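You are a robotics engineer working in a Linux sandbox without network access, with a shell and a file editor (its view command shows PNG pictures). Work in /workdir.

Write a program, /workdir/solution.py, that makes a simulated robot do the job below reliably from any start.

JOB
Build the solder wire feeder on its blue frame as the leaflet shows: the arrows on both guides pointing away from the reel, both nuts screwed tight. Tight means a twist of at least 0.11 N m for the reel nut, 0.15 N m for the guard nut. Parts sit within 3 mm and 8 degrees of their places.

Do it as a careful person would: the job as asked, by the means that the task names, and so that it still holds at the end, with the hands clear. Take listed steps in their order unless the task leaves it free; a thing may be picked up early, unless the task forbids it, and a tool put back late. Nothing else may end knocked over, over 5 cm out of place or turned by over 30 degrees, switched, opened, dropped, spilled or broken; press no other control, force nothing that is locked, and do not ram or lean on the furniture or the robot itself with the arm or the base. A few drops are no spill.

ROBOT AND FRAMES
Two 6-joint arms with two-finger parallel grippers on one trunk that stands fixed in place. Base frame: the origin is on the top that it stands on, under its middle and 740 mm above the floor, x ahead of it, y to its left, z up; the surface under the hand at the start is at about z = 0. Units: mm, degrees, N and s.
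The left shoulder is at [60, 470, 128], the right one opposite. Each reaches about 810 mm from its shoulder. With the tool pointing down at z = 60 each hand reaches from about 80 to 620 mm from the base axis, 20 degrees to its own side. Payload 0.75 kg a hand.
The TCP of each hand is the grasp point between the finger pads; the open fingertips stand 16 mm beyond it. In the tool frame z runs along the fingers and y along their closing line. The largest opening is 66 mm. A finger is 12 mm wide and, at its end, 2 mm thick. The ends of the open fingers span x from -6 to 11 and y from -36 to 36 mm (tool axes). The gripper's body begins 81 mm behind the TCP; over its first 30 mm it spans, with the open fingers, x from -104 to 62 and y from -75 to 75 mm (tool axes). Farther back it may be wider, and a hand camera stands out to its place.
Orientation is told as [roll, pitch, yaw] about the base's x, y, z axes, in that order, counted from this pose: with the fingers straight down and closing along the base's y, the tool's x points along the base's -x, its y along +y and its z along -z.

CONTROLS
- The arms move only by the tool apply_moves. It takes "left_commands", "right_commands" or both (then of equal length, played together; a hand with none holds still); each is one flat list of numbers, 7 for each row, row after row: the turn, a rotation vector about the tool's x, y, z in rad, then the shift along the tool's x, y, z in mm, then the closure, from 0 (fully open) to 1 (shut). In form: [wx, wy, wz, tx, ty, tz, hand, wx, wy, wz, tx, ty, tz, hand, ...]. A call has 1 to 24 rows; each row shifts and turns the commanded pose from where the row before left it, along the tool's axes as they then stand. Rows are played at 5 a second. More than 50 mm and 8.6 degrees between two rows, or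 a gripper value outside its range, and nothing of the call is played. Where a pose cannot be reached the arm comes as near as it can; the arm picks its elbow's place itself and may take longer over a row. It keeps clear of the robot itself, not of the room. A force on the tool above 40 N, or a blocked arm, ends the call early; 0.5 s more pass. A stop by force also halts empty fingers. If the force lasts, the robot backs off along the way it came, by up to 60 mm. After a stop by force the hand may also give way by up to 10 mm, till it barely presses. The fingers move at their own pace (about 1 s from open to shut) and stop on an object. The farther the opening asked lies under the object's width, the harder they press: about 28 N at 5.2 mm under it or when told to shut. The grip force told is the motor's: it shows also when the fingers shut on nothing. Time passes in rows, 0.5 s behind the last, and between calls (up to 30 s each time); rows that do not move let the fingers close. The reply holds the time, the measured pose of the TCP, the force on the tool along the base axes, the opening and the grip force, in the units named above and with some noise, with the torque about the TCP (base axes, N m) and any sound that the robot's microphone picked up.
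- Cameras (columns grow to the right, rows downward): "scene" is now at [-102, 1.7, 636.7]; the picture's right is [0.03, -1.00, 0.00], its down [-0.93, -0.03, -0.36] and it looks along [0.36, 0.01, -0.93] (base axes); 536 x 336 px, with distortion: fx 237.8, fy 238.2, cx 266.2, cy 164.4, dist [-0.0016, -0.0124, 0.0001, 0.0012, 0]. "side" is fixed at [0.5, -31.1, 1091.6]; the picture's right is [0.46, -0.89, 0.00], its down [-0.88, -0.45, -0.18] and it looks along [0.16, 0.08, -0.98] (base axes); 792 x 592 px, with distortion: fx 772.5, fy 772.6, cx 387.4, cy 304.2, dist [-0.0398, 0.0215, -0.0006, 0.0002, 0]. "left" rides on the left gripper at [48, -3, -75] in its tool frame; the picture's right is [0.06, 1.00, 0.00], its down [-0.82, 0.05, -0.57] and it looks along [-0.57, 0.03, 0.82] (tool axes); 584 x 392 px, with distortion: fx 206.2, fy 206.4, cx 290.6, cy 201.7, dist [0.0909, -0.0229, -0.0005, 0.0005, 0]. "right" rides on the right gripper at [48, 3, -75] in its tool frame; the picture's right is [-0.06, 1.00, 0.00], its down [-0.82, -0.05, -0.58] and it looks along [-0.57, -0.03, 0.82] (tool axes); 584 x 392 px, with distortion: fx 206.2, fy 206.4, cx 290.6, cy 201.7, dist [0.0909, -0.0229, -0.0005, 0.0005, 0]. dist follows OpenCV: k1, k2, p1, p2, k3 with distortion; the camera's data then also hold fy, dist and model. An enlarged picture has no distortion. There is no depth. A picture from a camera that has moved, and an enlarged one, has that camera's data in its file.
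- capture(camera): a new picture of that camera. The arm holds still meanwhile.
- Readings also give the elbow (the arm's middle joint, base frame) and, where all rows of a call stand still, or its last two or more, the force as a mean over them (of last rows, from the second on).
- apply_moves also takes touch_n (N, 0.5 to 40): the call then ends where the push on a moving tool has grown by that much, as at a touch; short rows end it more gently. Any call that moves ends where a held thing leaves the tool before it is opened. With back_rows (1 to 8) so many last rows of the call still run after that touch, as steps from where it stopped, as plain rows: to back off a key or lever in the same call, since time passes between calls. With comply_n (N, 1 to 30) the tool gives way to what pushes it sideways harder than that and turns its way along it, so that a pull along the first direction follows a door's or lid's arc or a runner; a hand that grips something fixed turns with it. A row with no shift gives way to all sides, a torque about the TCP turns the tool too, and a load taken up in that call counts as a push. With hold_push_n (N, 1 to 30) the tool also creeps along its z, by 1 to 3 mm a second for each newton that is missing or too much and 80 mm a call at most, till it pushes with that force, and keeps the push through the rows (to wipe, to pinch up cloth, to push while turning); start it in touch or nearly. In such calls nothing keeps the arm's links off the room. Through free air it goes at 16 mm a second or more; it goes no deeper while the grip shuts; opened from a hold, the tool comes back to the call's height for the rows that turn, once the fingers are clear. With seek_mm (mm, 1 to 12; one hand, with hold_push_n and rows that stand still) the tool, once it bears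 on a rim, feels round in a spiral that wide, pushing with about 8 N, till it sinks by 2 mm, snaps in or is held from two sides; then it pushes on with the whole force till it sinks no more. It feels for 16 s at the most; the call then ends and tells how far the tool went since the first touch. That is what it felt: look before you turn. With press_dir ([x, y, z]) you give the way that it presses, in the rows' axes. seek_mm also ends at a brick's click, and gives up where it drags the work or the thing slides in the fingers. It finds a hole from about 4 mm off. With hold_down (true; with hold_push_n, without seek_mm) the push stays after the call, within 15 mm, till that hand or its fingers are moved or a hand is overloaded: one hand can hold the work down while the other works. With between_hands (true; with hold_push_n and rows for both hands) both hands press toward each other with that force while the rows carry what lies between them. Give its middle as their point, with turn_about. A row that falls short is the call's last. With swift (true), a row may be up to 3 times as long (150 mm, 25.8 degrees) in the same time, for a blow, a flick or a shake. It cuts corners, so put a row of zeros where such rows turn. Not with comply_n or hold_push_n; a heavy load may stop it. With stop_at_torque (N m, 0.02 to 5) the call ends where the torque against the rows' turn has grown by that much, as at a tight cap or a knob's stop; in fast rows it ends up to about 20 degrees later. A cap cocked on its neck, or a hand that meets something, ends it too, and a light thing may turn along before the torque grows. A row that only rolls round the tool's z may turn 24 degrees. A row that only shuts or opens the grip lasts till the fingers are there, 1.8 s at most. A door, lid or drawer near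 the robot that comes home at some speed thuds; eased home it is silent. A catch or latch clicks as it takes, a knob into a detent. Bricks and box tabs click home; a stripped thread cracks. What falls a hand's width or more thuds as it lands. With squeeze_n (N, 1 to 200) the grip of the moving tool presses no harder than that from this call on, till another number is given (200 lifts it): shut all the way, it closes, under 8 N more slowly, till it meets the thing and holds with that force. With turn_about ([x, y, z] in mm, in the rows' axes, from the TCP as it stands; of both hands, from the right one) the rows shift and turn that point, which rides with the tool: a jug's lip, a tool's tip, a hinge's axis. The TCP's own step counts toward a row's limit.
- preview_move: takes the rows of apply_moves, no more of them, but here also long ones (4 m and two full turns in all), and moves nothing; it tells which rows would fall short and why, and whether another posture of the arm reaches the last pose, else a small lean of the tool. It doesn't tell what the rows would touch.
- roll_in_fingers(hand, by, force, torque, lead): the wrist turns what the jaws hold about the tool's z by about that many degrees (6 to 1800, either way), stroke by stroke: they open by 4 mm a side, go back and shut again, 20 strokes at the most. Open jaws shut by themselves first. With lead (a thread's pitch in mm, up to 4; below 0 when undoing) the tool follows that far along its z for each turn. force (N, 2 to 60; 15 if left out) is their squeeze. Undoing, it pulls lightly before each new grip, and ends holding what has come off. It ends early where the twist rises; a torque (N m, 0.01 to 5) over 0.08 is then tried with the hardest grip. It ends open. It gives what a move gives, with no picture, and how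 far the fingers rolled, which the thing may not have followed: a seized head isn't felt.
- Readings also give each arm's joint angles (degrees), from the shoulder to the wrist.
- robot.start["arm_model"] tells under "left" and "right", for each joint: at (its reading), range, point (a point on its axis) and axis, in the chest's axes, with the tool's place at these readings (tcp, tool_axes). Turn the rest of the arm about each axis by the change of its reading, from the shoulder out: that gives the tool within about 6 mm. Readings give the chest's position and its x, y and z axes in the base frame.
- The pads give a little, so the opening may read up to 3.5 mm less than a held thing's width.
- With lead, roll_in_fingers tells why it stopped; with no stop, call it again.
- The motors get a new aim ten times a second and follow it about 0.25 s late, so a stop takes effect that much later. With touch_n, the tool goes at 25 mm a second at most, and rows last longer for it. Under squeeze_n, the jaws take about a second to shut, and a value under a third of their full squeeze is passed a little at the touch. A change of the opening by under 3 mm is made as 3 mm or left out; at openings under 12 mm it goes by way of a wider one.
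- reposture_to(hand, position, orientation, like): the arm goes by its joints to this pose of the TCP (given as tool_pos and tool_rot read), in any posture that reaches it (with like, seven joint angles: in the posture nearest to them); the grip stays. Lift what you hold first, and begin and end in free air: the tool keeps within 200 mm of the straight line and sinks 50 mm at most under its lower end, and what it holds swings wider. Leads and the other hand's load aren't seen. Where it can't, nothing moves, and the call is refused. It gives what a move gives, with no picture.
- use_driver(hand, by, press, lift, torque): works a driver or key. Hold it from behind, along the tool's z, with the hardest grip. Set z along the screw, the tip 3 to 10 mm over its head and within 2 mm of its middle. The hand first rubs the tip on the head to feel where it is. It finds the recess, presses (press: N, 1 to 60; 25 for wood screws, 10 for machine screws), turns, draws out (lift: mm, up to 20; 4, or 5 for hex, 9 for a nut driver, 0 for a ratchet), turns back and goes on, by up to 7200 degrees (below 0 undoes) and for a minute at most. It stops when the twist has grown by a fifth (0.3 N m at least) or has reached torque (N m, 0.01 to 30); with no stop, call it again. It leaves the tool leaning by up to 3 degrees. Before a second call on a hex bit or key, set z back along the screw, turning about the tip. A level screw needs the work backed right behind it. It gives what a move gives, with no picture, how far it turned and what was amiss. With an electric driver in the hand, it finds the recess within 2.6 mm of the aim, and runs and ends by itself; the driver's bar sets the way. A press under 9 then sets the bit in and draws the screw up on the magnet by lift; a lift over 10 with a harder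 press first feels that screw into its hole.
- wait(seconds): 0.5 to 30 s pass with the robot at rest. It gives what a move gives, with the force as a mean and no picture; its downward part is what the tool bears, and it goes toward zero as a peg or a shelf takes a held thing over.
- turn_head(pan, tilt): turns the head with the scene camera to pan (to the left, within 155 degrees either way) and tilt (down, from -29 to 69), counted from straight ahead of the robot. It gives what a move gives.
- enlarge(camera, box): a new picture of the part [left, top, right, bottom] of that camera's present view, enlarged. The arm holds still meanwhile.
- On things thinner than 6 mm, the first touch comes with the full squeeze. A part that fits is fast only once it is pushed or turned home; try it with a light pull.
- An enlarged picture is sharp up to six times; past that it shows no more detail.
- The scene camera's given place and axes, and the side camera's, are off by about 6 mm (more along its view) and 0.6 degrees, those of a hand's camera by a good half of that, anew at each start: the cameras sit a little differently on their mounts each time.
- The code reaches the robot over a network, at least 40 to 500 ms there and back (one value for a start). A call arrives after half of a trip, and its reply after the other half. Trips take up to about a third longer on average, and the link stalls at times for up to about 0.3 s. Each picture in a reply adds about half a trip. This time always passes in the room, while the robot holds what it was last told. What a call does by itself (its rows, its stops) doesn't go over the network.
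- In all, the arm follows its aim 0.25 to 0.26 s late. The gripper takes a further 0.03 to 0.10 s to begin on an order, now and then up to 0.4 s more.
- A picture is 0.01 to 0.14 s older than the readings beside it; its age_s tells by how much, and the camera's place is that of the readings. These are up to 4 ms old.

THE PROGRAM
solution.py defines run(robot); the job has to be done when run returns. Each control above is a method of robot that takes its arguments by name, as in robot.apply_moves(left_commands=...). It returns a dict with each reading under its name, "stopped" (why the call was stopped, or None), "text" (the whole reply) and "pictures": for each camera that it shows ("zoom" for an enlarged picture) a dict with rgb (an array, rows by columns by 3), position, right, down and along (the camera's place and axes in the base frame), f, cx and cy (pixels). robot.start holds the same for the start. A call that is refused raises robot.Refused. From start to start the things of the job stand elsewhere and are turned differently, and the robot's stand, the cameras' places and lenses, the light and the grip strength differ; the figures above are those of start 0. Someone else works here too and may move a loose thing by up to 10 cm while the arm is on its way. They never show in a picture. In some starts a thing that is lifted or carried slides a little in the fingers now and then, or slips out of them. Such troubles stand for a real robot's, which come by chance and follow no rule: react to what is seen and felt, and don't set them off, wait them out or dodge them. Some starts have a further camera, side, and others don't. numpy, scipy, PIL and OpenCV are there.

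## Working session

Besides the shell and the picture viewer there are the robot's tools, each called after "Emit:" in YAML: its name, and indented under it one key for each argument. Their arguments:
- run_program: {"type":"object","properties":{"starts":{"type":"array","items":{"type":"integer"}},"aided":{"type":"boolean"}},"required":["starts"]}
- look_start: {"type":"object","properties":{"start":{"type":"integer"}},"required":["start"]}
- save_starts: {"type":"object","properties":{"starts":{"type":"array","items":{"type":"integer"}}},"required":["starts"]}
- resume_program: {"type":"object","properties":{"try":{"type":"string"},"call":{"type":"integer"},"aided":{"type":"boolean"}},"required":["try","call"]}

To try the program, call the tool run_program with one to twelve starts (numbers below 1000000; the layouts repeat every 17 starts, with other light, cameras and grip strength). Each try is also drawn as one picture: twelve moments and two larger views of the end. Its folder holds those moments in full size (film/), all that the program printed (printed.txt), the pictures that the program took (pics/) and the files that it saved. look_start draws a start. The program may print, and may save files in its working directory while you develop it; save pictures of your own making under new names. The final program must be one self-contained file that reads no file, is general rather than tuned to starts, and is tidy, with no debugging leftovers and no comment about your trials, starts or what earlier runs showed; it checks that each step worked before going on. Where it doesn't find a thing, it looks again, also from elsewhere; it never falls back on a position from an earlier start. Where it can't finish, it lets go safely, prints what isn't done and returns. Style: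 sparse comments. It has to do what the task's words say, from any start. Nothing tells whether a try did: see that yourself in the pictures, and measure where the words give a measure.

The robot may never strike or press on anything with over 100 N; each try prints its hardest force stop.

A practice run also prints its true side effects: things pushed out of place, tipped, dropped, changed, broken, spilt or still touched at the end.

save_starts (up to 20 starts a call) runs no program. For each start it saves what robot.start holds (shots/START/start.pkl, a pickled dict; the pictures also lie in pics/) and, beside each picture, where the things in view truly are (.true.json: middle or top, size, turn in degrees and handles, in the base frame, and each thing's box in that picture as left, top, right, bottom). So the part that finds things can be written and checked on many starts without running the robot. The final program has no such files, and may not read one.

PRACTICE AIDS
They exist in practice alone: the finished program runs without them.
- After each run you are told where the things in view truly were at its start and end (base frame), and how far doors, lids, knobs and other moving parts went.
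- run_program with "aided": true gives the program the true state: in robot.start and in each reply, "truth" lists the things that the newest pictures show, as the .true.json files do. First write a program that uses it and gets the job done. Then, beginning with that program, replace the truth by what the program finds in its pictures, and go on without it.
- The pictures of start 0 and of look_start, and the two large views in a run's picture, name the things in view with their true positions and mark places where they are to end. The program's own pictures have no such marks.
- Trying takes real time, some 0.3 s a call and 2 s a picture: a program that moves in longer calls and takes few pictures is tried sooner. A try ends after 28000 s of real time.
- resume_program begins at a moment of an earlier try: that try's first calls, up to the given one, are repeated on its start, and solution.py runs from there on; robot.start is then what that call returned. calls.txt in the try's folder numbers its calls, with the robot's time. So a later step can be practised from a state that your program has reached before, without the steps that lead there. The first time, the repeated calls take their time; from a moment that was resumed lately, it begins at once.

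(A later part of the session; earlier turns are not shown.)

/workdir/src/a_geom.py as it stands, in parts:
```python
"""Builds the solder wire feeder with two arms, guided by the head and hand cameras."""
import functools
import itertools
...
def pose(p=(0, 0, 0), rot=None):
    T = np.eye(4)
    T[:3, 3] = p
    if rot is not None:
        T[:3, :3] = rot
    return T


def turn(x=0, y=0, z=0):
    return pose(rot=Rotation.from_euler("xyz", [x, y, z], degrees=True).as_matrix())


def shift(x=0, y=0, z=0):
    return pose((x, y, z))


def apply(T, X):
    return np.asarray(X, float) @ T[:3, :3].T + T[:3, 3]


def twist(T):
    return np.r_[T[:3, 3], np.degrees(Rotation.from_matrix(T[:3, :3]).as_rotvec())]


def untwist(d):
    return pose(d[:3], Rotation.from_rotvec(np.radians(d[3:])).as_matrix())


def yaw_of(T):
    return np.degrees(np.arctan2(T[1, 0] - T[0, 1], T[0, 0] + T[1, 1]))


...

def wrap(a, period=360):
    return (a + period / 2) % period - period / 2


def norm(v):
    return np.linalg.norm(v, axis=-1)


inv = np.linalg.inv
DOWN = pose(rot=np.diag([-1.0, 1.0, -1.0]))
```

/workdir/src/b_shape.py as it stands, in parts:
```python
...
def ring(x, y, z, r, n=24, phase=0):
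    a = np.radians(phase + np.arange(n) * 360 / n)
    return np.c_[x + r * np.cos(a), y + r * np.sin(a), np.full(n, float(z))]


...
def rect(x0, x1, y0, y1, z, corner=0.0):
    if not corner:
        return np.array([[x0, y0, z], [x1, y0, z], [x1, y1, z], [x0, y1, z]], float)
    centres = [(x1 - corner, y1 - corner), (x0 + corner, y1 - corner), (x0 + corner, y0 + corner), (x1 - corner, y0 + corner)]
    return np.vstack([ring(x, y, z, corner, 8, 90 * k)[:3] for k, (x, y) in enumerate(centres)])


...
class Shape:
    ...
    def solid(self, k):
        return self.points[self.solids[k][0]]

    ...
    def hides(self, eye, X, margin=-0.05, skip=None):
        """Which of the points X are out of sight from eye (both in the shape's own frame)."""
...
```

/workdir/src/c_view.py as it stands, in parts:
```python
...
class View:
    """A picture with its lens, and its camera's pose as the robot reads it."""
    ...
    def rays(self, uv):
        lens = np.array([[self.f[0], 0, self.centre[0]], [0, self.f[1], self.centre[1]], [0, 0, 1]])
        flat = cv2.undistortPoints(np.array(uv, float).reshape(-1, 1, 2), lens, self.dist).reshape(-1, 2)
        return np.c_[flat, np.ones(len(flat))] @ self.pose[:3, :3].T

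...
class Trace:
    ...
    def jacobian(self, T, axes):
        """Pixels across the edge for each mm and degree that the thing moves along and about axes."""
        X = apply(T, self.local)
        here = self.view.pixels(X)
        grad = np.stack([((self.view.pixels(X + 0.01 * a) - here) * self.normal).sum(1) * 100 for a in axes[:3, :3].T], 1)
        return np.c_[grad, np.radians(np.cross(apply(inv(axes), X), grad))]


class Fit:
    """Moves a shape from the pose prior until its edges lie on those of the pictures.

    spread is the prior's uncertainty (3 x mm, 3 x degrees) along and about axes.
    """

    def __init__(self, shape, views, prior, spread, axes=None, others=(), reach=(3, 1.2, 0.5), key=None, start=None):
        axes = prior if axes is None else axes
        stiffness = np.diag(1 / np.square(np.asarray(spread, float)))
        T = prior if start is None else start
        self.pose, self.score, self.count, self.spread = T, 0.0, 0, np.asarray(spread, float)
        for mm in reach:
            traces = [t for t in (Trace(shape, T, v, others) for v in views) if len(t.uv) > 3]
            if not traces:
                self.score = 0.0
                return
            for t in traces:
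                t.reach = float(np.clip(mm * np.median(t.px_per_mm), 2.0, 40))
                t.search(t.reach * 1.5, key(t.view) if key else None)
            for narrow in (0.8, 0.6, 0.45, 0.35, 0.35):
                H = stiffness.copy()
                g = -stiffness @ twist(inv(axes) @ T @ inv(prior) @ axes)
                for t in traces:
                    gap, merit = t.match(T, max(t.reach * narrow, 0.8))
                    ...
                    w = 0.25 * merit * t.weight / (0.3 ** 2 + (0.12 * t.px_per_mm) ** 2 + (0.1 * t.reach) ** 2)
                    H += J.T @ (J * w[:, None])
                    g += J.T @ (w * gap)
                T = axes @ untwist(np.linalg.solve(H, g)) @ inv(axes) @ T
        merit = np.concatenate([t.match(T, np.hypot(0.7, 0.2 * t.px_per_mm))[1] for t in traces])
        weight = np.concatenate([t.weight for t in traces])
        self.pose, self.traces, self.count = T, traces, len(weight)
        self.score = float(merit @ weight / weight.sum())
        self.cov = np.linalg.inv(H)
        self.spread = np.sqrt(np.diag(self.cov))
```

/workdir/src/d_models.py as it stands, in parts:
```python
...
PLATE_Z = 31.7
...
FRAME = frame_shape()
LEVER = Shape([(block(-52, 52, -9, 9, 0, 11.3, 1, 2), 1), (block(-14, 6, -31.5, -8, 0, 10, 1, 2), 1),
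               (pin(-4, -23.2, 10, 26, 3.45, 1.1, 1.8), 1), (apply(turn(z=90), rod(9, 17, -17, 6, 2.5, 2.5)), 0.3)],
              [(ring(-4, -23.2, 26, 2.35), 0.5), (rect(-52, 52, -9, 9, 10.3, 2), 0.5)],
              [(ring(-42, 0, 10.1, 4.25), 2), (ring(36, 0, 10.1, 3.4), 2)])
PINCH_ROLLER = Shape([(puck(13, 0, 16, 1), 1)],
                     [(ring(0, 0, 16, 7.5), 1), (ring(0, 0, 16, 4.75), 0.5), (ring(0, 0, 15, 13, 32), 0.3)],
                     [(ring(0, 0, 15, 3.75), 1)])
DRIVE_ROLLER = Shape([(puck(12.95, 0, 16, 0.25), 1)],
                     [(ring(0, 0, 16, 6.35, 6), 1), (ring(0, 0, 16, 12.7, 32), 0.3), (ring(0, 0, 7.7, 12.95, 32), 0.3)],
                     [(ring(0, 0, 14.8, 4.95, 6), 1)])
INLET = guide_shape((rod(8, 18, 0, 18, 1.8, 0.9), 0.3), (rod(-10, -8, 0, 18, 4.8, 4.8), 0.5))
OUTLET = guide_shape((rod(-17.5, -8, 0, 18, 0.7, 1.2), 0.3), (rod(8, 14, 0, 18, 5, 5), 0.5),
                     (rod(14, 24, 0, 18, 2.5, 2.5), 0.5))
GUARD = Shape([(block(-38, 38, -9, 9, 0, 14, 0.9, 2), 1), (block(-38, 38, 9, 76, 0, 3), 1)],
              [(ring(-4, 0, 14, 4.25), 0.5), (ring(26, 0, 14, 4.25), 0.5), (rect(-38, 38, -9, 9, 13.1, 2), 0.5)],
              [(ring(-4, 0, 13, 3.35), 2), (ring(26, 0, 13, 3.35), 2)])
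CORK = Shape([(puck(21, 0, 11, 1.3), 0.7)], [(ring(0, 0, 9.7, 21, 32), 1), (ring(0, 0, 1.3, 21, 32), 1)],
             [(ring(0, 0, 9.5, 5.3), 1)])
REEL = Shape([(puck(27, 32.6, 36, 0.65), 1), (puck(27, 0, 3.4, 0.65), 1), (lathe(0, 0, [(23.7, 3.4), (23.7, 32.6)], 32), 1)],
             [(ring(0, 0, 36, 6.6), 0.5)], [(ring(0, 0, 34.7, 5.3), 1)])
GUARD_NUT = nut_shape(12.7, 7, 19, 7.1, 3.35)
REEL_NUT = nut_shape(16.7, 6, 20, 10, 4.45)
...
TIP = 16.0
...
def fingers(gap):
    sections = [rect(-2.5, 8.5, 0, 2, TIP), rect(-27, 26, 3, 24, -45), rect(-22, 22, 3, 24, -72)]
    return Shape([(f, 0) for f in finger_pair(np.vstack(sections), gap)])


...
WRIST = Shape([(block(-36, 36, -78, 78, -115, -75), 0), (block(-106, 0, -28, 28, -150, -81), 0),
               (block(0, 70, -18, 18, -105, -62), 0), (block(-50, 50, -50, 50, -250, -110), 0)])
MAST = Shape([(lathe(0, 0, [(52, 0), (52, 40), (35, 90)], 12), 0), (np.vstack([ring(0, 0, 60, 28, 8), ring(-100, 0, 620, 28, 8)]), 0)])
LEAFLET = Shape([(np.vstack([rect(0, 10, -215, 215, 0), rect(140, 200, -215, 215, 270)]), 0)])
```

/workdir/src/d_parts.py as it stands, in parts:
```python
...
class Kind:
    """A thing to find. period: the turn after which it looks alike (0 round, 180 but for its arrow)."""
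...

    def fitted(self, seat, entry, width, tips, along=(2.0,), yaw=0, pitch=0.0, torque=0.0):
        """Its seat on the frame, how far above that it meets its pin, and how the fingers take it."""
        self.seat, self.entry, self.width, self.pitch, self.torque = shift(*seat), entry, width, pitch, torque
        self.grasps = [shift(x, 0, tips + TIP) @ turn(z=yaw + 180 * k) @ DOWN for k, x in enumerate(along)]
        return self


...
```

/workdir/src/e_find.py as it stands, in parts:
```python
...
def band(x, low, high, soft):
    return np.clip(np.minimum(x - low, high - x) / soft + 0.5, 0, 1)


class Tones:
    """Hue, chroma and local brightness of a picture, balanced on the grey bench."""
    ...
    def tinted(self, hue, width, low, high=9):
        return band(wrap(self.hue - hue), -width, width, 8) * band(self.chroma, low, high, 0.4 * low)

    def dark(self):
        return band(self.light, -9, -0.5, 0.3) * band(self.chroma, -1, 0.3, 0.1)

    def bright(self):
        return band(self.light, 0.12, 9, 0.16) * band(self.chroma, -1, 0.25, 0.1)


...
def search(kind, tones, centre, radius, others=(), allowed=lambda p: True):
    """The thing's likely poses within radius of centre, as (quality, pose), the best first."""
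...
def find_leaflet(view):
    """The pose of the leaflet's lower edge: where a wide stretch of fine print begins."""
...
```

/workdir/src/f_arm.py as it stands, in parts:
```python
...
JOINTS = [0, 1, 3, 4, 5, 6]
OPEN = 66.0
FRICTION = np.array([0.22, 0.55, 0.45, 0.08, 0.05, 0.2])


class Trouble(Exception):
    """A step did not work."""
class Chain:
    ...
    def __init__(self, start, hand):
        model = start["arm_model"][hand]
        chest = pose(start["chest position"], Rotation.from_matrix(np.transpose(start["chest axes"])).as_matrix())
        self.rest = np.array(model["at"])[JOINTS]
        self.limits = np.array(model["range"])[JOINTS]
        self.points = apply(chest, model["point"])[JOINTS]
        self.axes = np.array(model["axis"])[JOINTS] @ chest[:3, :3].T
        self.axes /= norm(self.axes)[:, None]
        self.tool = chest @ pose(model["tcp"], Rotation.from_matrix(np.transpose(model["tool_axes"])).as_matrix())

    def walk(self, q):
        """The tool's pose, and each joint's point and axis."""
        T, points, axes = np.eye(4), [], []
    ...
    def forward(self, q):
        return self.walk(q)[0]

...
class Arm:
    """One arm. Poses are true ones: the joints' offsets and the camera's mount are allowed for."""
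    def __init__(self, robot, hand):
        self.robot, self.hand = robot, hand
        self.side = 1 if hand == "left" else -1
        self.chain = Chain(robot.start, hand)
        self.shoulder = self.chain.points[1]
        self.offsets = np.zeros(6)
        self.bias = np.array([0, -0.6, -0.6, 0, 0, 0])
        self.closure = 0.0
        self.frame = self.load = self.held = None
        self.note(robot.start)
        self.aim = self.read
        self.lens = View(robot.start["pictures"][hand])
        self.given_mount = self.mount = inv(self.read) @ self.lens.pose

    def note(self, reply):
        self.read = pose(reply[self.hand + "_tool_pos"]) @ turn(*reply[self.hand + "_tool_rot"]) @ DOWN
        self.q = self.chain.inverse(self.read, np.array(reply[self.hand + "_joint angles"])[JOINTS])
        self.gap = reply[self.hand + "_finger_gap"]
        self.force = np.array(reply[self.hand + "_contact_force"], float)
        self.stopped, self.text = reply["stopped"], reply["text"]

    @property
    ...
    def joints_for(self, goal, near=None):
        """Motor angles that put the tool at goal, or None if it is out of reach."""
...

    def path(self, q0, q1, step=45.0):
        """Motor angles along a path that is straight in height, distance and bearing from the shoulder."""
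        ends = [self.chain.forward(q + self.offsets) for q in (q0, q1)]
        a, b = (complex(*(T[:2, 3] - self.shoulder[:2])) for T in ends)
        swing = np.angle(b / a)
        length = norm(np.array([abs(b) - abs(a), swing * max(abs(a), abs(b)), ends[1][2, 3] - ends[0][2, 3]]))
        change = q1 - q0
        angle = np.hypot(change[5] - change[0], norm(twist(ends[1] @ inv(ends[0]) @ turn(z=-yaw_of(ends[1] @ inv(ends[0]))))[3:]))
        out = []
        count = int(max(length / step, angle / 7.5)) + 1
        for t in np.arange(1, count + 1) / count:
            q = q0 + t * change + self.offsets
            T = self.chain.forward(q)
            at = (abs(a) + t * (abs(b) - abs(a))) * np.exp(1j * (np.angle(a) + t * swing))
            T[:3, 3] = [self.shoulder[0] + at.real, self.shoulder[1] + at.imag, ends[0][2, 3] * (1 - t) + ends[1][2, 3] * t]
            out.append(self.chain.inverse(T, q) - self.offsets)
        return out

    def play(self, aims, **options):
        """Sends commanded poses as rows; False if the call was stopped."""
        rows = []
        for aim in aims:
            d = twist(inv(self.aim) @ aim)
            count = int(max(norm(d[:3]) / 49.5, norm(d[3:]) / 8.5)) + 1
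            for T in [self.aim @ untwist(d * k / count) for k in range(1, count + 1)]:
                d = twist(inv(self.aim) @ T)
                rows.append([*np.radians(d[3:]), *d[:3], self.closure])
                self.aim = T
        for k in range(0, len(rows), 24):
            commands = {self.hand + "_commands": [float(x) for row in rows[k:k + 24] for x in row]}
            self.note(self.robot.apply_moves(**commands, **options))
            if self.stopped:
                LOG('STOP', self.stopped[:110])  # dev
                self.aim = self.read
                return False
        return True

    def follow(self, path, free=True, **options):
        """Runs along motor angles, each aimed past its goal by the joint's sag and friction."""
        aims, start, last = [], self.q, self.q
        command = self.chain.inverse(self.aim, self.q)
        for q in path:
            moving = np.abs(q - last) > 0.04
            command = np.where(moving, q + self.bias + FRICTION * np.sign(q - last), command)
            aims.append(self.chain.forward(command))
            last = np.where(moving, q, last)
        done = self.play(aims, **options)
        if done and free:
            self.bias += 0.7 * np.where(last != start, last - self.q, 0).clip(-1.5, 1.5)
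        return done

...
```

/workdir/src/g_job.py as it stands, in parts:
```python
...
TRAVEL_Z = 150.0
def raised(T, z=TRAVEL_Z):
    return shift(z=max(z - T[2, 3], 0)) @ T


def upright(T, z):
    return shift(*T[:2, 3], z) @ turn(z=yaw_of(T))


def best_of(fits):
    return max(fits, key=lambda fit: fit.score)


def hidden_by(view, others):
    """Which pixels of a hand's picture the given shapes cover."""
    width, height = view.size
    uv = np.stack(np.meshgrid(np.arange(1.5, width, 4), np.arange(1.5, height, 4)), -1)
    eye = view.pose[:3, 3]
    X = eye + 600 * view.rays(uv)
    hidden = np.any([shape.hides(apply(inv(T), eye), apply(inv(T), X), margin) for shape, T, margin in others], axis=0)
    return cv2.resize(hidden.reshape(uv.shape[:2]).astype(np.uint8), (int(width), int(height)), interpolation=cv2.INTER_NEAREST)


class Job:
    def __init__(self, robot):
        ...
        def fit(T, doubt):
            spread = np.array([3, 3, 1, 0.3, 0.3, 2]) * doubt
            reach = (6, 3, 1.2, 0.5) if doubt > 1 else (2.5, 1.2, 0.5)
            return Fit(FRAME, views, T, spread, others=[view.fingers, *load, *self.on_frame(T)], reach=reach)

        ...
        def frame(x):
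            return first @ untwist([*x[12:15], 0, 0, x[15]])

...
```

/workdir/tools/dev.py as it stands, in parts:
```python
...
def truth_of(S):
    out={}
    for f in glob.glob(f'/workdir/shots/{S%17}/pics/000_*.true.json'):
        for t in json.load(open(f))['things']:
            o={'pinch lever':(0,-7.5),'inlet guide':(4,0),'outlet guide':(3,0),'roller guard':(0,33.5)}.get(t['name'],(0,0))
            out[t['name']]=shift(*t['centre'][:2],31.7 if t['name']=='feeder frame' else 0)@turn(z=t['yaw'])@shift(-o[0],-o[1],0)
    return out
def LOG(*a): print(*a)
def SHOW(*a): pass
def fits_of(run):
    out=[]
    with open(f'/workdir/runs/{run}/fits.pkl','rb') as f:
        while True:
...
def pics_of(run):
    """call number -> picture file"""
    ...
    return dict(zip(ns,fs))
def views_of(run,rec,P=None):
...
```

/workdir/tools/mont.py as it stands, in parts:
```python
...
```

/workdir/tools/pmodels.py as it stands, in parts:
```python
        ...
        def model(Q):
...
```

```bash
cd /workdir && python3 - <<'E'
p='src/d_parts.py'; s=open(p).read()
a=s.index("    def fitted(self")
s=s[:a]+'''    def fitted(self, seat, entry, grasps, spare=(), torque=0.0):
        """Its seat on the frame, how far above that it meets its pin, and the grasps to fit it or only to move it."""
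        self.seat, self.entry, self.torque, self.grasps = shift(*seat), entry, torque, grasps
        leaning = [g._replace(tool=g.tool @ shift(z=TIP - 3) @ turn(y=lean) @ shift(z=1.5 - TIP), cost=g.cost + 6)
                   for g in (*grasps, *spare) for lean in (-22, 22)]
        self.all_grasps = [*grasps, *spare, *leaning]
        return self


Grasp = collections.namedtuple("Grasp", "tool width cost")


def pinch(width, x, y, tips, yaws=(0,), cost=0.0, inset=2.5):
    """Grasps with the middle of the fingertips at x, y and tips in the part's frame."""
    return [Grasp(shift(x, y, tips + TIP) @ turn(z=yaw) @ DOWN @ shift(-inset), width, cost) for yaw in yaws]


BOTH_WAYS, CROSSWISE = (0, 180), (90, 270)
GUIDE_GRASPS = pinch(30, 0, 0, 13, BOTH_WAYS), [g for y in (-11, 11) for g in pinch(16, 0, y, 21, CROSSWISE, 8)]
BASE = Kind("frame", FRAME, lambda t: t.tinted(-118, 22, 0.25), 360, base=PLATE_Z)
PARTS = [
    Kind("pinch lever", LEVER, lambda t: t.tinted(76, 13, 0.4), 360, [LEVER.solid(0), LEVER.solid(1)])
    .fitted((38, 38, 0), 19, pinch(18, -26, 0, 4, BOTH_WAYS) + pinch(20, -4, -21.5, 4, CROSSWISE, 2),
            pinch(18, -43, 0, 4, BOTH_WAYS, 8) + pinch(18, 33, 0, 4, BOTH_WAYS, 4)),
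    Kind("pinch roller", PINCH_ROLLER, lambda t: t.tinted(4, 20, 0.4))
    .fitted((34, 14.8, 10), 16, pinch(26, 0, 0, 5, inset=2)),
    Kind("drive roller", DRIVE_ROLLER, lambda t: t.tinted(77, 12, 0.4) * (0.6 + 0.4 * band(t.chroma, 0, 1.2, 0.2)), 60)
    .fitted((34, -11.4, 10), 15.5, pinch(26, 0, 0, 5, (0, 20, 40), inset=2)),
    Kind("inlet guide", INLET, lambda t: t.bright(), 180, [rect(-8, 8, -15, 15, 28)])
    .fitted((-8, 2, 0), 11, *GUIDE_GRASPS),
    Kind("outlet guide", OUTLET, lambda t: t.tinted(158, 25, 0.45), 180)
    .fitted((76, 1.5, 0), 11, *GUIDE_GRASPS),
    Kind("roller guard", GUARD, lambda t: np.maximum(t.tinted(45, 22, 0.2, 1.0), 0.6 * t.bright()), 360,
         [rect(-38, 38, -9, 9, 14), GUARD.solid(1)])
    .fitted((38, -45, 30), 26, pinch(18, 4, 0, 6.5, BOTH_WAYS), [g for x in (-25, 25) for g in pinch(18, x, 0, 6.5, BOTH_WAYS, 5)]),
    Kind("guard nut", GUARD_NUT, lambda t: t.tinted(82, 12, 0.5) * (0.6 + 0.4 * band(t.chroma, 1.15, 9, 0.2)))
    .fitted((34, -45, 44), 12, pinch(25.4, 0, 0, 8, inset=0), torque=0.15),
    Kind("cork brake disc", CORK, lambda t: t.tinted(59, 12, 0.3, 0.9), 0, [ring(0, 0, 11, 21)])
    .fitted((-66, 22, 0), 59.3, pinch(42, 0, 0, 3.5, inset=2)),
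    Kind("wire reel", REEL, lambda t: t.tinted(42, 16, 0.6))
    .fitted((-66, 22, 11), 48.3, pinch(54, 0, 0, 22, inset=2)),
    Kind("reel nut", REEL_NUT, lambda t: t.dark())
    .fitted((-66, 22, 47), 12.3, pinch(33.4, 0, 0, 7.5, inset=0), torque=0.11),
]
'''
open(p,'w').write(s)
p='src/a_geom.py'; s=open(p).read()
s=s.replace("import functools","import collections\nimport functools")
s=s.replace("def wrap(a",'''def upright(T, z):
    return shift(*T[:2, 3], z) @ turn(z=yaw_of(T))


def wrap(a''')
open(p,'w').write(s)

p='src/f_arm.py'; s=open(p).read()
s=s.replace("OPEN = 66.0\n","OPEN = 66.0\nTRAVEL_Z = 150.0\n")
s=s.replace("self.frame = self.load = self.held = None","self.calibrated = False\n        self.load = self.grasp = self.held = None")
s=s.replace('''        self.stopped, self.text = reply["stopped"], reply["text"]
''','''        self.torque = reply[self.hand + "_torque"][2]
        self.stopped = reply["stopped"]
''')
s=s.replace('''    def path(self, q0''','''    def raised(self, T, z=TRAVEL_Z):
        """The pose lifted to travelling height, and drawn in if the arm would be stretched there."""
        T = shift(z=max(z - T[2, 3], 0)) @ T
        wrist = apply(T, [0, 0, -self.chain.hand_length]) - self.shoulder
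        over = norm(wrist[:2]) - np.sqrt((self.chain.stretch - 18) ** 2 - wrist[2] ** 2)
        return shift(*-wrist[:2] / norm(wrist[:2]) * max(over, 0)) @ T

    def path(self, q0''')
s=s.replace('''Rotation.from_matrix(np.transpose(model["tool_axes"])).as_matrix())
''','''Rotation.from_matrix(np.transpose(model["tool_axes"])).as_matrix())
        self.stretch = norm(self.points[2] - self.points[1]) + norm(self.points[4] - self.points[2])
        self.hand_length = norm(self.tool[:3, 3] - self.points[4])
''')
a=s.index("    def play(self"); b=s.index("    def follow(self")
s=s[:a]+'''    def send(self, rows, **options):
        """Plays rows of turn and shift; False if the call was stopped."""
        for k in range(0, len(rows), 24):
            commands = [float(x) for d in rows[k:k + 24] for x in (*np.radians(d[3:]), *d[:3], self.closure)]
            self.note(self.robot.apply_moves(**{self.hand + "_commands": commands}, **options))
            for d in rows[k:k + 24]:
                self.aim = self.aim @ untwist(d)
            if self.stopped:
                LOG('STOP', self.stopped[:110])  # dev
                self.aim = self.read
            if self.load and (self.gap < self.grasp.width - 6 or "left the tool" in (self.stopped or "")):
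                kind, self.load = self.load, None
                LOG('LOST', self.tool[:3, 3].round(), self.gap)  # dev
                raise Trouble(f"the {kind.name} slipped out of the fingers")
            if self.stopped:
                return False
        return True

    def play(self, aims, **options):
        poses = [self.aim]
        for aim in aims:
            last = poses[-1]
            d = twist(inv(last) @ aim)
            count = int(max(norm(d[:3]) / 49.5, norm(d[3:]) / 8.5)) + 1
            poses += [last @ untwist(d * k / count) for k in range(1, count + 1)]
        return self.send([twist(inv(a) @ b) for a, b in zip(poses, poses[1:])], **options)

    def roll(self, angle, step=23.5, **options):
        """Turns the wrist about the tool's z; clockwise, seen from above, for angles over 0."""
        count = int(abs(angle) / step) + 1
        return self.send([np.array([0, 0, 0, 0, 0, angle / count])] * count, **options)

'''+s[b:]
open(p,'w').write(s)
E
cat > src/g_room.py <<'E'


# ---------------------------------------------------------------- what stands where

class Room:
    def __init__(self, robot, arms):
        self.robot, self.arms = robot, arms
        self.frame = self.leaflet = None
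        self.loose = {}
        self.seated = []
        self.head_error = np.eye(4)

    def panorama(self):
        """The head camera's view, put together from nine enlarged pictures."""
        whole = self.robot.capture(camera="scene")["pictures"]["scene"]
        height, width = whole["rgb"].shape[:2]
        wide = {key: whole[key] for key in ("position", "right", "down", "along")}
        wide.update({key: 3 * whole[key] for key in ("f", "cx", "cy")}, rgb=np.zeros((3 * height, 3 * width, 3), np.uint8))
        for j, i in itertools.product(range(3), repeat=2):
            box = [i * width // 3, j * height // 3, (i + 1) * width // 3, (j + 1) * height // 3]
            tile = self.robot.enlarge(camera="scene", box=box)["pictures"]["zoom"]
            k = wide["f"] / tile["f"]
            warp = np.array([[k, 0, wide["cx"] - k * tile["cx"]], [0, k, wide["cy"] - k * tile["cy"]]])
            cv2.warpAffine(np.asarray(tile["rgb"], np.uint8), warp, (3 * width, 3 * height), wide["rgb"],
                           cv2.INTER_LINEAR, cv2.BORDER_TRANSPARENT)
        view = View(wide)
        view.pose = self.head_error @ view.pose
        return view

    def on_bench(self, p):
        reach = min(norm(p - arm.shoulder[:2]) for arm in self.arms)
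        if self.leaflet is not None:
            x, y, _ = apply(inv(self.leaflet), [*p, 0])
            if x > 10 and abs(y) < 215 + 0.3 * x:
                return False
        return 100 < reach < 680 and p[0] > -120 and abs(p[1]) < 680 and norm(p) > 55

    def survey(self):
        """Finds the frame and the loose parts with the head camera."""
        self.robot.turn_head(pan=0, tilt=69)
        view = self.panorama()
        merit, leaflet = find_leaflet(view)
        if merit > 0.08:
            self.leaflet = leaflet
        tones = Tones(view)
        wanted = [BASE] * (self.frame is None) + [kind for kind in PARTS if kind not in self.seated]
        finds = [(quality, kind, T) for kind in wanted
                 for quality, T in search(kind, tones, np.array([250.0, 0]), 720, allowed=self.on_bench)]
        self.loose = {}
        for quality, kind, T in sorted(finds, key=lambda f: -f[0]):
            if kind is BASE:
                if self.frame is None and quality > 0.6:
                    self.frame = upright(T, PLATE_Z)
                    LOG(f"survey {kind.name} {quality:.2f} {T[:3, 3].round()} {yaw_of(T):.0f}")  # dev
            elif quality > 0.72 and kind not in self.loose and all(norm(P[:2, 3] - T[:2, 3]) > 20 for _, P in self.parts()):
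                self.loose[kind] = upright(T, 0)
                LOG(f"survey {kind.name} {quality:.2f} {T[:3, 3].round()} {yaw_of(T):.0f}")  # dev
        SHOW("survey", [view], [(kind.shape, T, []) for kind, T in self.loose.items()])  # dev

    def correct_head(self, step):
        """Allows for the head camera's error, once a hand has shown it."""
        self.head_error = step @ self.head_error
        self.loose = {kind: step @ T for kind, T in self.loose.items()}
        if self.leaflet is not None:
            self.leaflet = step @ self.leaflet

    def parts(self, without=None):
        placed = [*self.loose.items(), *((kind, self.frame @ kind.seat) for kind in self.seated)]
        return [(kind, T) for kind, T in placed if kind is not without]

    def mounted(self, frame, without=None):
        """The seated parts, as things that hide others."""
        return [(kind.shape, frame @ kind.seat, 0.8) for kind in self.seated if kind is not without]

    def solids(self, without=None):
        """The low things and the tall ones, as shapes with their poses."""
        low = [(kind.shape, T) for kind, T in self.parts(without)] + [(FRAME, self.frame)] * (self.frame is not None)
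        return low, [(MAST, np.eye(4))] + [(LEAFLET, self.leaflet)] * (self.leaflet is not None)

    def obstacles(self, without=None):
        return [np.vstack([apply(T, shape.skin) for shape, T in group] + [np.zeros((0, 3))]) for group in self.solids(without)]

    def free_space(self, without):
        """A function that tells how far points on the bench lie from whatever stands there."""
        corner, cell = np.array([-100.0, -700.0]), 2.0
        free = np.zeros((700, 300), np.uint8)
        free[60:-60, 30:-30] = 1
        low, _ = self.solids(without)
        outlines = [apply(T, shape.points) for shape, T in low] + [ring(0, 0, 0, 55)]
        outlines += [ring(*arm.shoulder, 110) for arm in self.arms]
        if self.leaflet is not None:
            outlines.append(apply(self.leaflet, rect(-15, 300, -230, 230, 0)))
        for X in outlines:
            cv2.fillConvexPoly(free, cv2.convexHull(((X[:, :2] - corner) / cell).astype(np.int32)), 0)
        distance = cv2.distanceTransform(free, cv2.DIST_L2, 5) * cell

        def room(X):
            col, row = np.clip((X[..., :2] - corner) / cell, 0, [299, 699]).astype(int).T
            return distance[row, col]

        return room


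def clearance(tool, gap, obstacles):
    """The room round the gripper in mm; the tall things are less surely known and count as nearer."""
    room = np.inf
    for points, doubt in zip(obstacles, (0, 10)):
        X = apply(inv(tool), points[norm(points - apply(tool, [0, 0, -90])) < 200])
        room = min(room, fingers(round(gap)).distance(X) - doubt, WRIST.distance(X) - doubt - 3)
    lowest = apply(tool, WRIST.points)[:, 2].min()
    return min(room, lowest - 3)


# ---------------------------------------------------------------- planning

Carry = collections.namedtuple("Carry", "cost arm grasp pick put final")


class Planner:
    def __init__(self, room):
        self.room = room

    def route(self, arm, q):
        """A clear way at travelling height to the motor angles q."""
        obstacles = self.room.obstacles(arm.load)
        start = arm.joints_for(arm.raised(arm.tool), arm.q + arm.offsets)
        start = arm.q if start is None else start
        rise = arm.path(arm.q, start) if arm.tool[2, 3] < TRAVEL_Z - 8 else []
        ways = [[q]]
        for radius, z, roll in itertools.product((330, 260), (TRAVEL_Z + 20, 260), (start[5], q[5])):
            swing = np.radians(-arm.side * (start[0] + q[0]) / 2)
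            via = arm.joints_for(shift(*arm.shoulder[:2] + radius * np.array([np.cos(swing), np.sin(swing)]), z) @ DOWN)
            ways += [[np.r_[via[:5], roll], q]] if via is not None else []
        best = (-np.inf, None)
        for way in ways:
            path = [p for a, b in zip([start] + way, way) for p in arm.path(a, b)]
            rooms = [clearance(arm.chain.forward(p + arm.offsets), arm.gap, obstacles) for p in [start] + path]
            best = max(best, (min(rooms), path), key=lambda b: b[0])
            if min(rooms) >= min(15, rooms[0], rooms[-1]):
                break
        return rise + best[1]

    def vantage(self, arm, point, distance, roll, aside=(0, 0)):
        """A clear pose of the hand from which its camera sees the point, the wrist rolled as near to roll as may be."""
        obstacles = self.room.obstacles(arm.load)
        options = []
        for yaw in range(0, 360, 20):
            wanted = shift(*point) @ shift(*aside) @ turn(z=yaw) @ DOWN @ shift(-0.2 * distance, 0, -distance)
            tool = arm.raised(wanted)
            q = arm.joints_for(tool)
            if q is not None:
                cramped = max(20 - clearance(tool, arm.gap, obstacles), 0)
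                options.append((abs(q[5] - roll) + 2 * norm(tool[:3, 3] - wanted[:3, 3]) + 10 * cramped, yaw, tool))
        if not options:
            raise Trouble(f"the {arm.hand} arm can't reach")
        return min(options)[2]

    @staticmethod
    def cost(arm, tool, width, obstacles, rise=45.0):
        """How awkward it is to come down to a pose of the gripper from that far above; infinite if it can't be had."""
        above = shift(z=rise) @ tool
        wrist = apply(above, [0, 0, -arm.chain.hand_length]) - arm.shoulder
        slack = arm.chain.stretch - norm(wrist)
        out = tool[:2, 3] - arm.shoulder[:2]
        radial = np.r_[out / norm(out), 0]
        nearest = 135 + 42 * min(abs(tool[:3, 1] @ radial) / 0.8, 1) + 57 * tool[:3, 2] @ radial - 0.3 * (tool[2, 3] - 18)
        q = arm.joints_for(tool) if slack > 10 and norm(out) > nearest - 12 else None
        if q is None or abs(q[5]) > 162 or arm.joints_for(arm.raised(tool), q + arm.offsets) is None:
            return np.inf
        room = min(clearance(T, width + 6, obstacles) for T in (tool, shift(z=20) @ tool, above, arm.raised(above)))
        return (60 / (max(room, 0) + 1.5) + 10 * max(-room, 0) + (q[5] / 110) ** 2
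                + max(70 - slack, 0) ** 2 / 400 + max(nearest + 20 - norm(out), 0) / 2)

    def holds(self, kind, part, takers, obstacles, rise=45.0, extra=lambda tool: 0.0):
        """For each arm and grasp, the few best turns of a part at that pose, as (cost, pose)."""
        found = []
        for arm, grasp in takers:
            poses = [part @ t for t in kind.turns]
            rated = [(self.cost(arm, T @ grasp.tool, grasp.width, obstacles, rise) + extra(T @ grasp.tool), T) for T in poses]
            found.append(sorted((r for r in rated if r[0] < np.inf), key=lambda r: r[0])[:8])
        return found

    def blindness(self, tool):
        """Grows as the camera stands off the frame's middle, where it sees less of it."""
        x, y, _ = apply(inv(self.room.frame) @ tool, [60, 0, 0])
        return np.hypot(0.6 * x, y) / 30

    def carries(self, kind):
        """Ways to take a part to its seat, or to a place from which that is easier; the best first."""
        obstacles = self.room.obstacles(kind)
        fitters = list(itertools.product(self.room.arms, kind.grasps))
        puts = self.holds(kind, self.room.frame @ kind.seat, fitters, obstacles, kind.entry + 12, self.blindness)
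        picks = self.holds(kind, self.room.loose[kind], fitters, obstacles)
        direct = [Carry(a + b + grasp.cost + abs(yaw_of(inv(pick) @ put)) / 200, arm, grasp, pick, put, True)
                  for (arm, grasp), here, there in zip(fitters, picks, puts) for (a, pick), (b, put) in itertools.product(here, there)]
        direct.sort(key=lambda carry: carry.cost)
        yield from (carry for carry in direct if carry.cost < 25)

        movers = list(itertools.product(self.room.arms, kind.all_grasps))
        picks = self.holds(kind, self.room.loose[kind], movers, obstacles)
        movers = sorted(((here[0][0] + mover[1].cost, mover, here) for mover, here in zip(movers, picks) if here), key=lambda m: m[0])
        fitters = [(there[0][0] + fitter[1].cost, fitter) for fitter, there in zip(fitters, puts) if there]
        options = [carry for carry in direct if carry.cost >= 25]
        for arm in self.room.arms:
            mine = [m for m in movers if m[1][0] is arm][:4]
            for T, places in self.places(kind, [m[1] for m in mine], obstacles, {fitter[0] for _, fitter in fitters}) if mine and fitters else []:
                again = self.holds(kind, T, [fitter for _, fitter in fitters], obstacles)
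                rest = min((c + here[0][0] for (c, _), here in zip(fitters, again) if here), default=np.inf)
                options += [Carry(a + grasp.cost + there[0][0] + rest + 4, arm, grasp, pick, there[0][1], False)
                            for (_, (_, grasp), here), there in zip(mine, places) if there and rest < np.inf for a, pick in here[:3]]
        yield from sorted(options, key=lambda carry: carry.cost)

    def places(self, kind, movers, obstacles, takers):
        """Free poses of a part on the bench, within reach of its mover and of a taker, each with the mover's holds."""
        mover = movers[0][0]
        room = self.room.free_space(kind)
        spots = np.array(list(itertools.product(range(0, 440, 10), range(-400, 401, 10))), float)
        reach = [norm(spots - arm.shoulder[:2]) for arm in (mover, *takers)]
        far = np.maximum(reach[0], np.min(reach[1:], axis=0))
        merit = (np.minimum(room(spots) - kind.size, 50) - 0.5 * np.maximum(far - 530, 0)
                 - np.maximum(260 - np.min(reach, axis=0), 0) - 0.02 * norm(spots - mover.tool[:2, 3]))
        merit[(far > 610) | (room(spots) < 15)] = -np.inf
        for _ in range(6):
            if merit.max() == -np.inf:
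                return
            spot = spots[merit.argmax()]
            merit[norm(spots - spot) < 35] = -np.inf
            for yaw in range(0, 360, 30) if kind.period > 60 else [0]:
                T = shift(*spot) @ turn(z=yaw) @ shift(*-kind.middle)
                if room(apply(T, kind.shape.skin)).min() > 12:
                    yield T, self.holds(kind, T, movers, obstacles, 35)
E
cat > /tmp/t16.py <<'E'
exec(open('/workdir/tools/dev.py').read())
class R: pass
for S in [int(a) for a in sys.argv[1:]] or range(17):
    r=R(); r.start=pickle.load(open(f'/workdir/shots/{S}/start.pkl','rb'))
    arms=[Arm(r,'left'),Arm(r,'right')]; room=Room(r,arms); pl=Planner(room)
    t=truth_of(S); room.frame=t['feeder frame']
    room.loose={k:t[k.name] for k in PARTS}
    if 'leaflet' in t: L=t['leaflet']; room.leaflet=L@turn(z=90)@shift(-96,0,0)
    out=[]; t0=time.time()
    for k in PARTS:
        s=''
        for n in range(3):
            c=next(pl.carries(k),None)
            if c is None: s+='NONE'; break
            gi=[i for i,g in enumerate(k.all_grasps) if g is c.grasp][0]
            ob=room.obstacles(k); cl=clearance(c.pick@c.grasp.tool,c.grasp.width+6,ob)
            s+=f"{c.arm.hand[0].upper()}{gi if gi else ''}:{c.cost:.0f}"+(f"(cl{cl:.0f})" if cl<5 else '')
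            if c.final: break
            s+=f"@{c.put[0,3]:.0f},{c.put[1,3]:.0f}>"; room.loose[k]=c.put
        out.append(s); del room.loose[k]; room.seated.append(k)
    print(S,f'{time.time()-t0:.0f}s',' '.join(out),flush=True)
E
mv src/g_job.py /tmp/g_job_old.py; (python3 /tmp/t16.py 0 1 2 3 4 5 6 7 8 > /tmp/o1 2>&1 & python3 /tmp/t16.py 9 10 11 12 13 14 15 16 > /tmp/o2 2>&1; wait); cat /tmp/o1 /tmp/o2
```

```text
0 5s L3:19 R:12 L2:13 L7:28@260,190>L:11 R1:11 R1:15 R:11 L:10 L:7 L:10
1 9s L2:13 R:20@170,-50>L:13 L2:12 R1:17 R9:27@160,-50>L:12 R:15 R:11 L:9 L:6 L:12
2 3s L3:25 L:16 R1:15 R1:13 L:9 R:14 R:10 L:8 L:7 L:10
3 15s L:20@190,46>R2:13 R:13 R1:15 R1:10 R:11 R1:11 R:9 L:17@190,40>R:9 L:14@160,50>R:7 L2:23@150,50>R:11
4 2s L2:12 R:13 R1:14 L:17 R:12 R1:11 L:10 L:8 L:7 L:14
5 17s L1:22 R:20@250,-30>L:13 R:20@250,-30>L1:13 L:14 R1:24@280,-10>L:11 R:21@314,-10>L1:14 R:18@250,-30>L:10 L:11 L:5 L:9
6 17s L1:12 R:27@360,0>L:17 R2:27@120,-90>L1:19 L1:12 R1:22@140,-30>L1:14 R1:26@139,-87>L1:17 R:24@120,-90>L:15 L:7 L:5 L:11
7 11s L3:11 R:14 R2:13 L1:15 R:15 R1:18 R:11 L:18@170,30>R:11 R:22(cl2) L:19@160,50>R:12
8 19s L1:15 R:23@320,0>L:13 R2:21@320,0>L2:13 R1:25@260,-240>R:18 R1:23@330,0>L:12 R:23@316,0>L:15 R:19@150,-60>L:11 L:7 L:5 L:9
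9 5s L3:13 R:12 R1:12 L8:24@200,140>L1:11 R:10 R:18 R:9 R:20 L:10 L:10
10 8s L3:18 R:18 L2:13 R1:19 L:11 R1:20@167,-51>L1:13 L1:23@280,330>L:10 L:7 L:5 L:9
11 2s L:12 R:12 R1:13 R1:17 R1:13 R1:12 R:11 L:8 L:6 L:10
12 13s L2:17 L:18 R:21@160,-50>L2:14 R1:19@160,-50>L:11 R1:18 R1:22@141,-57>L:13 R:16@160,-50>L:9 L:8 L:12 L:10
13 12s L3:13 R:21@160,-50>L:13 R1:19 R1:23 R10:34@160,-50>L:10 R1:16 R:11 L:9 L:6 L:11
14 2s L2:13 R:13 R1:12 L1:11 R1:12 R1:16 R:8 L:12 L:11 L:14
15 21s L3:29@220,56>R2:16 R:12 L1:15 R1:10 R:11 R:12 R:8 L:20@220,60>R:12 L:17@160,60>R:9 L:20@240,50>R:13
16 13s L2:11 L:11 L2:12 R1:17@240,-20>L:11 R1:19@260,-20>L:12 R:21@301,3>L:12 R:15@260,-20>L:10 L:9 L:5 L:10
```

```bash
cd /workdir && python3 - <<'E'
p='src/c_view.py'; s=open(p).read()
s=s.replace('''        self.cov = np.linalg.inv(H)
        self.spread = np.sqrt(np.diag(self.cov))
''','''        telling = np.vstack([t.jacobian(T, T)[:, :2] / t.px_per_mm[:, None] for t in traces]) ** 2 * weight[:, None]
        self.weakest = float((merit @ telling / (telling.sum(0) + 5)).min())
        self.spread = np.sqrt(np.diag(inv(H)))
''').replace("self.pose, self.score, self.count, self.spread = T, 0.0, 0, np.asarray(spread, float)","self.pose, self.score, self.weakest, self.count, self.spread = T, 0.0, 0.0, 0, np.asarray(spread, float)")
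s=s.replace('''            if not traces:
                self.score = 0.0
                return''','''            if not traces:
                return''')
s=s.replace("    spread is the prior's uncertainty (3 x mm, 3 x degrees) along and about axes.\n","    spread is the prior's uncertainty (3 x mm, 3 x degrees) along and about axes. score tells how well the\n    edges fit, from 0 to 1, and weakest the same for those that fix its x or its y.\n")
s+='''

def best_of(fits):
    return max(fits, key=lambda fit: fit.score)


def hidden_by(view, others):
    """Which pixels of a picture the given shapes cover."""
    width, height = view.size
    uv = np.stack(np.meshgrid(np.arange(1.5, width, 4), np.arange(1.5, height, 4)), -1)
    eye = view.pose[:3, 3]
    X = eye + 600 * view.rays(uv)
    hidden = np.any([shape.hides(apply(inv(T), eye), apply(inv(T), X), margin) for shape, T, margin in others], axis=0)
    return cv2.resize(hidden.reshape(uv.shape[:2]).astype(np.uint8), (int(width), int(height)), interpolation=cv2.INTER_NEAREST)
'''
open(p,'w').write(s)
E
cat > /tmp/t25.py <<'E'
exec(open('/workdir/tools/dev.py').read())
R='012_start14'; F=fits_of(R); P=pics_of(R)
done={87:1,130:2,159:3,190:4,220:5,250:6,278:7}
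held=None
for r in F:
    if r['tag']=='held': held=r
    if r['tag']!='frame' or r['n'] not in (19,42,74,83,106,148,178,209,238,267,278,284,311,314,325): continue
    vs=views_of(R,r,P); T=r['T'][0]; n=max([v for k,v in done.items() if k<=r['n']],default=0)
    g=r['gap'][0 if vs[0].name.endswith('left') or 'left' in vs[0].name else 1]
    oth=[(fingers(round(g)),r['tool'],1.5)]+[(k.shape,T@k.seat,.8) for k in PARTS[:n]]
    if held and held['n']==r['n']: oth.append((PARTS[n].shape,held['T'][0],.8))
    out=[];t0=time.time()
    for d in [(0,0)]+list(ring(0,0,0,7,6)[:,:2])+[(15,0),(-15,0),(0,15)]:
        f=Fit(FRAME,vs,T@shift(*d),[6,6,2,.5,.5,3],others=oth,reach=(4,2,1,.5)); m=twist(inv(T)@f.pose)
        out.append(f"{f.score:.2f}/{f.weakest:.2f}"+('' if norm(m[:2])<1 else f"({m[0]:.0f},{m[1]:.0f})"))
    print(r['n'],f'{(time.time()-t0)/10:.2f}s',' '.join(out))
E
python3 /tmp/t25.py
```

```text
19 0.03s 0.58/0.56 0.28/0.13(6,0) 0.20/0.09(0,6) 0.23/0.11(-1,5) 0.28/0.14(-7,0) 0.18/0.10(-0,-6) 0.31/0.26(-0,-2) 0.21/0.08(12,0) 0.22/0.07(-14,0) 0.15/0.06(0,17)
42 0.04s 0.53/0.48 0.23/0.12(6,1) 0.29/0.20(-0,2) 0.21/0.13(-1,5) 0.21/0.12(-6,-0) 0.22/0.16(-1,-5) 0.23/0.16(1,-6) 0.16/0.07(15,0) 0.17/0.06(-14,-0) 0.18/0.13(1,15)
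74 0.07s 0.56/0.41 0.40/0.11(7,0) 0.40/0.14(6,1) 0.56/0.40 0.30/0.08(-6,-0) 0.17/0.15(-4,-1) 0.38/0.29(5,-2) 0.43/0.14(13,0) 0.27/0.06(-11,0) 0.08/0.07(2,16)
83 0.07s 0.58/0.42 0.41/0.12(4,1) 0.40/0.10(5,1) 0.20/0.15(-4,5) 0.34/0.08(-5,-0) 0.06/0.05(-1,-6) 0.10/0.08(4,-5) 0.35/0.02(9,0) 0.25/0.08(-16,-1) 0.08/0.07(5,14)
106 0.07s 0.64/0.63 0.23/0.10(4,0) 0.23/0.10(0,3) 0.19/0.08(-0,4) 0.22/0.10(-2,-0) 0.28/0.16(-1,-2) 0.26/0.22(1,-3) 0.18/0.08(14,0) 0.14/0.07(-16,-0) 0.21/0.06(-0,18)
148 0.07s 0.65/0.64 0.17/0.16(5,0) 0.21/0.15(1,5) 0.24/0.17(-1,5) 0.17/0.14(-6,1) 0.18/0.07(-0,-5) 0.20/0.08(-0,-6) 0.09/0.07(14,3) 0.06/0.04(-15,2) 0.28/0.06(-0,18)
178 0.07s 0.57/0.43 0.35/0.18(4,0) 0.33/0.21(2,1) 0.45/0.20(-2,0) 0.43/0.17(-4,0) 0.21/0.16(-5,-5) 0.36/0.15(3,-0) 0.30/0.03(12,-1) 0.29/0.05(-13,1) 0.09/0.07(1,18)
209 0.07s 0.60/0.53 0.31/0.13(4,-0) 0.52/0.50 0.60/0.54 0.31/0.07(-8,1) 0.23/0.11(-1,-3) 0.23/0.11(-1,-3) 0.18/0.04(14,-1) 0.31/0.08(-13,1) 0.20/0.07(-0,11)
238 0.06s 0.73/0.72 0.22/0.08(6,-0) 0.20/0.06(4,4) 0.32/0.12(-1,7) 0.49/0.14(-7,-0) 0.43/0.21(-1,-2) 0.38/0.22(-0,-2) 0.13/0.04(13,-0) 0.26/0.05(-13,0) 0.28/0.07(0,13)
267 0.06s 0.76/0.72 0.28/0.12(6,-0) 0.37/0.10(0,5) 0.43/0.13(-1,5) 0.35/0.13(-7,-0) 0.39/0.10(0,-6) 0.39/0.10(0,-6) 0.24/0.10(15,0) 0.24/0.04(-10,-0) 0.22/0.08(0,14)
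278 0.07s 0.60/0.53 0.60/0.54 0.12/0.10(-1,6) 0.15/0.12(-3,5) 0.25/0.06(-4,0) 0.60/0.53 0.60/0.53 0.24/0.09(17,-0) 0.23/0.07(-14,0) 0.21/0.19(1,17)
284 0.07s 0.66/0.62 0.48/0.05(3,-0) 0.22/0.16(3,4) 0.28/0.22(-2,4) 0.40/0.10(-3,1) 0.22/0.17(-1,-5) 0.22/0.17(0,-5) 0.23/0.02(13,1) 0.42/0.07(-12,0) 0.25/0.23(-1,20)
311 0.06s 0.62/0.55(6,0) 0.62/0.58(6,-0) 0.41/0.34(2,2) 0.06/0.05(-7,6) 0.43/0.05(-7,-0) 0.04/0.03(-3,-8) 0.19/0.08(3,-9) 0.36/0.08(11,-1) 0.38/0.01(-15,-0) 0.08/0.06(2,18)
314 0.06s 0.47/0.16 0.66/0.61(6,-0) 0.45/0.34(2,3) 0.32/0.06(-4,3) 0.47/0.05(-6,-0) 0.36/0.05(-2,-1) 0.16/0.04(6,-5) 0.39/0.08(12,-1) 0.42/0.01(-14,-0) 0.13/0.06(5,13)
325 0.06s 0.67/0.61(6,-0) 0.67/0.62(6,-0) 0.46/0.36(2,3) 0.34/0.05(-4,3) 0.47/0.05(-6,-0) 0.47/0.10(-4,-0) 0.26/0.22(4,-3) 0.36/0.07(12,-1) 0.42/0.03(-12,-0) 0.13/0.05(5,13)
```

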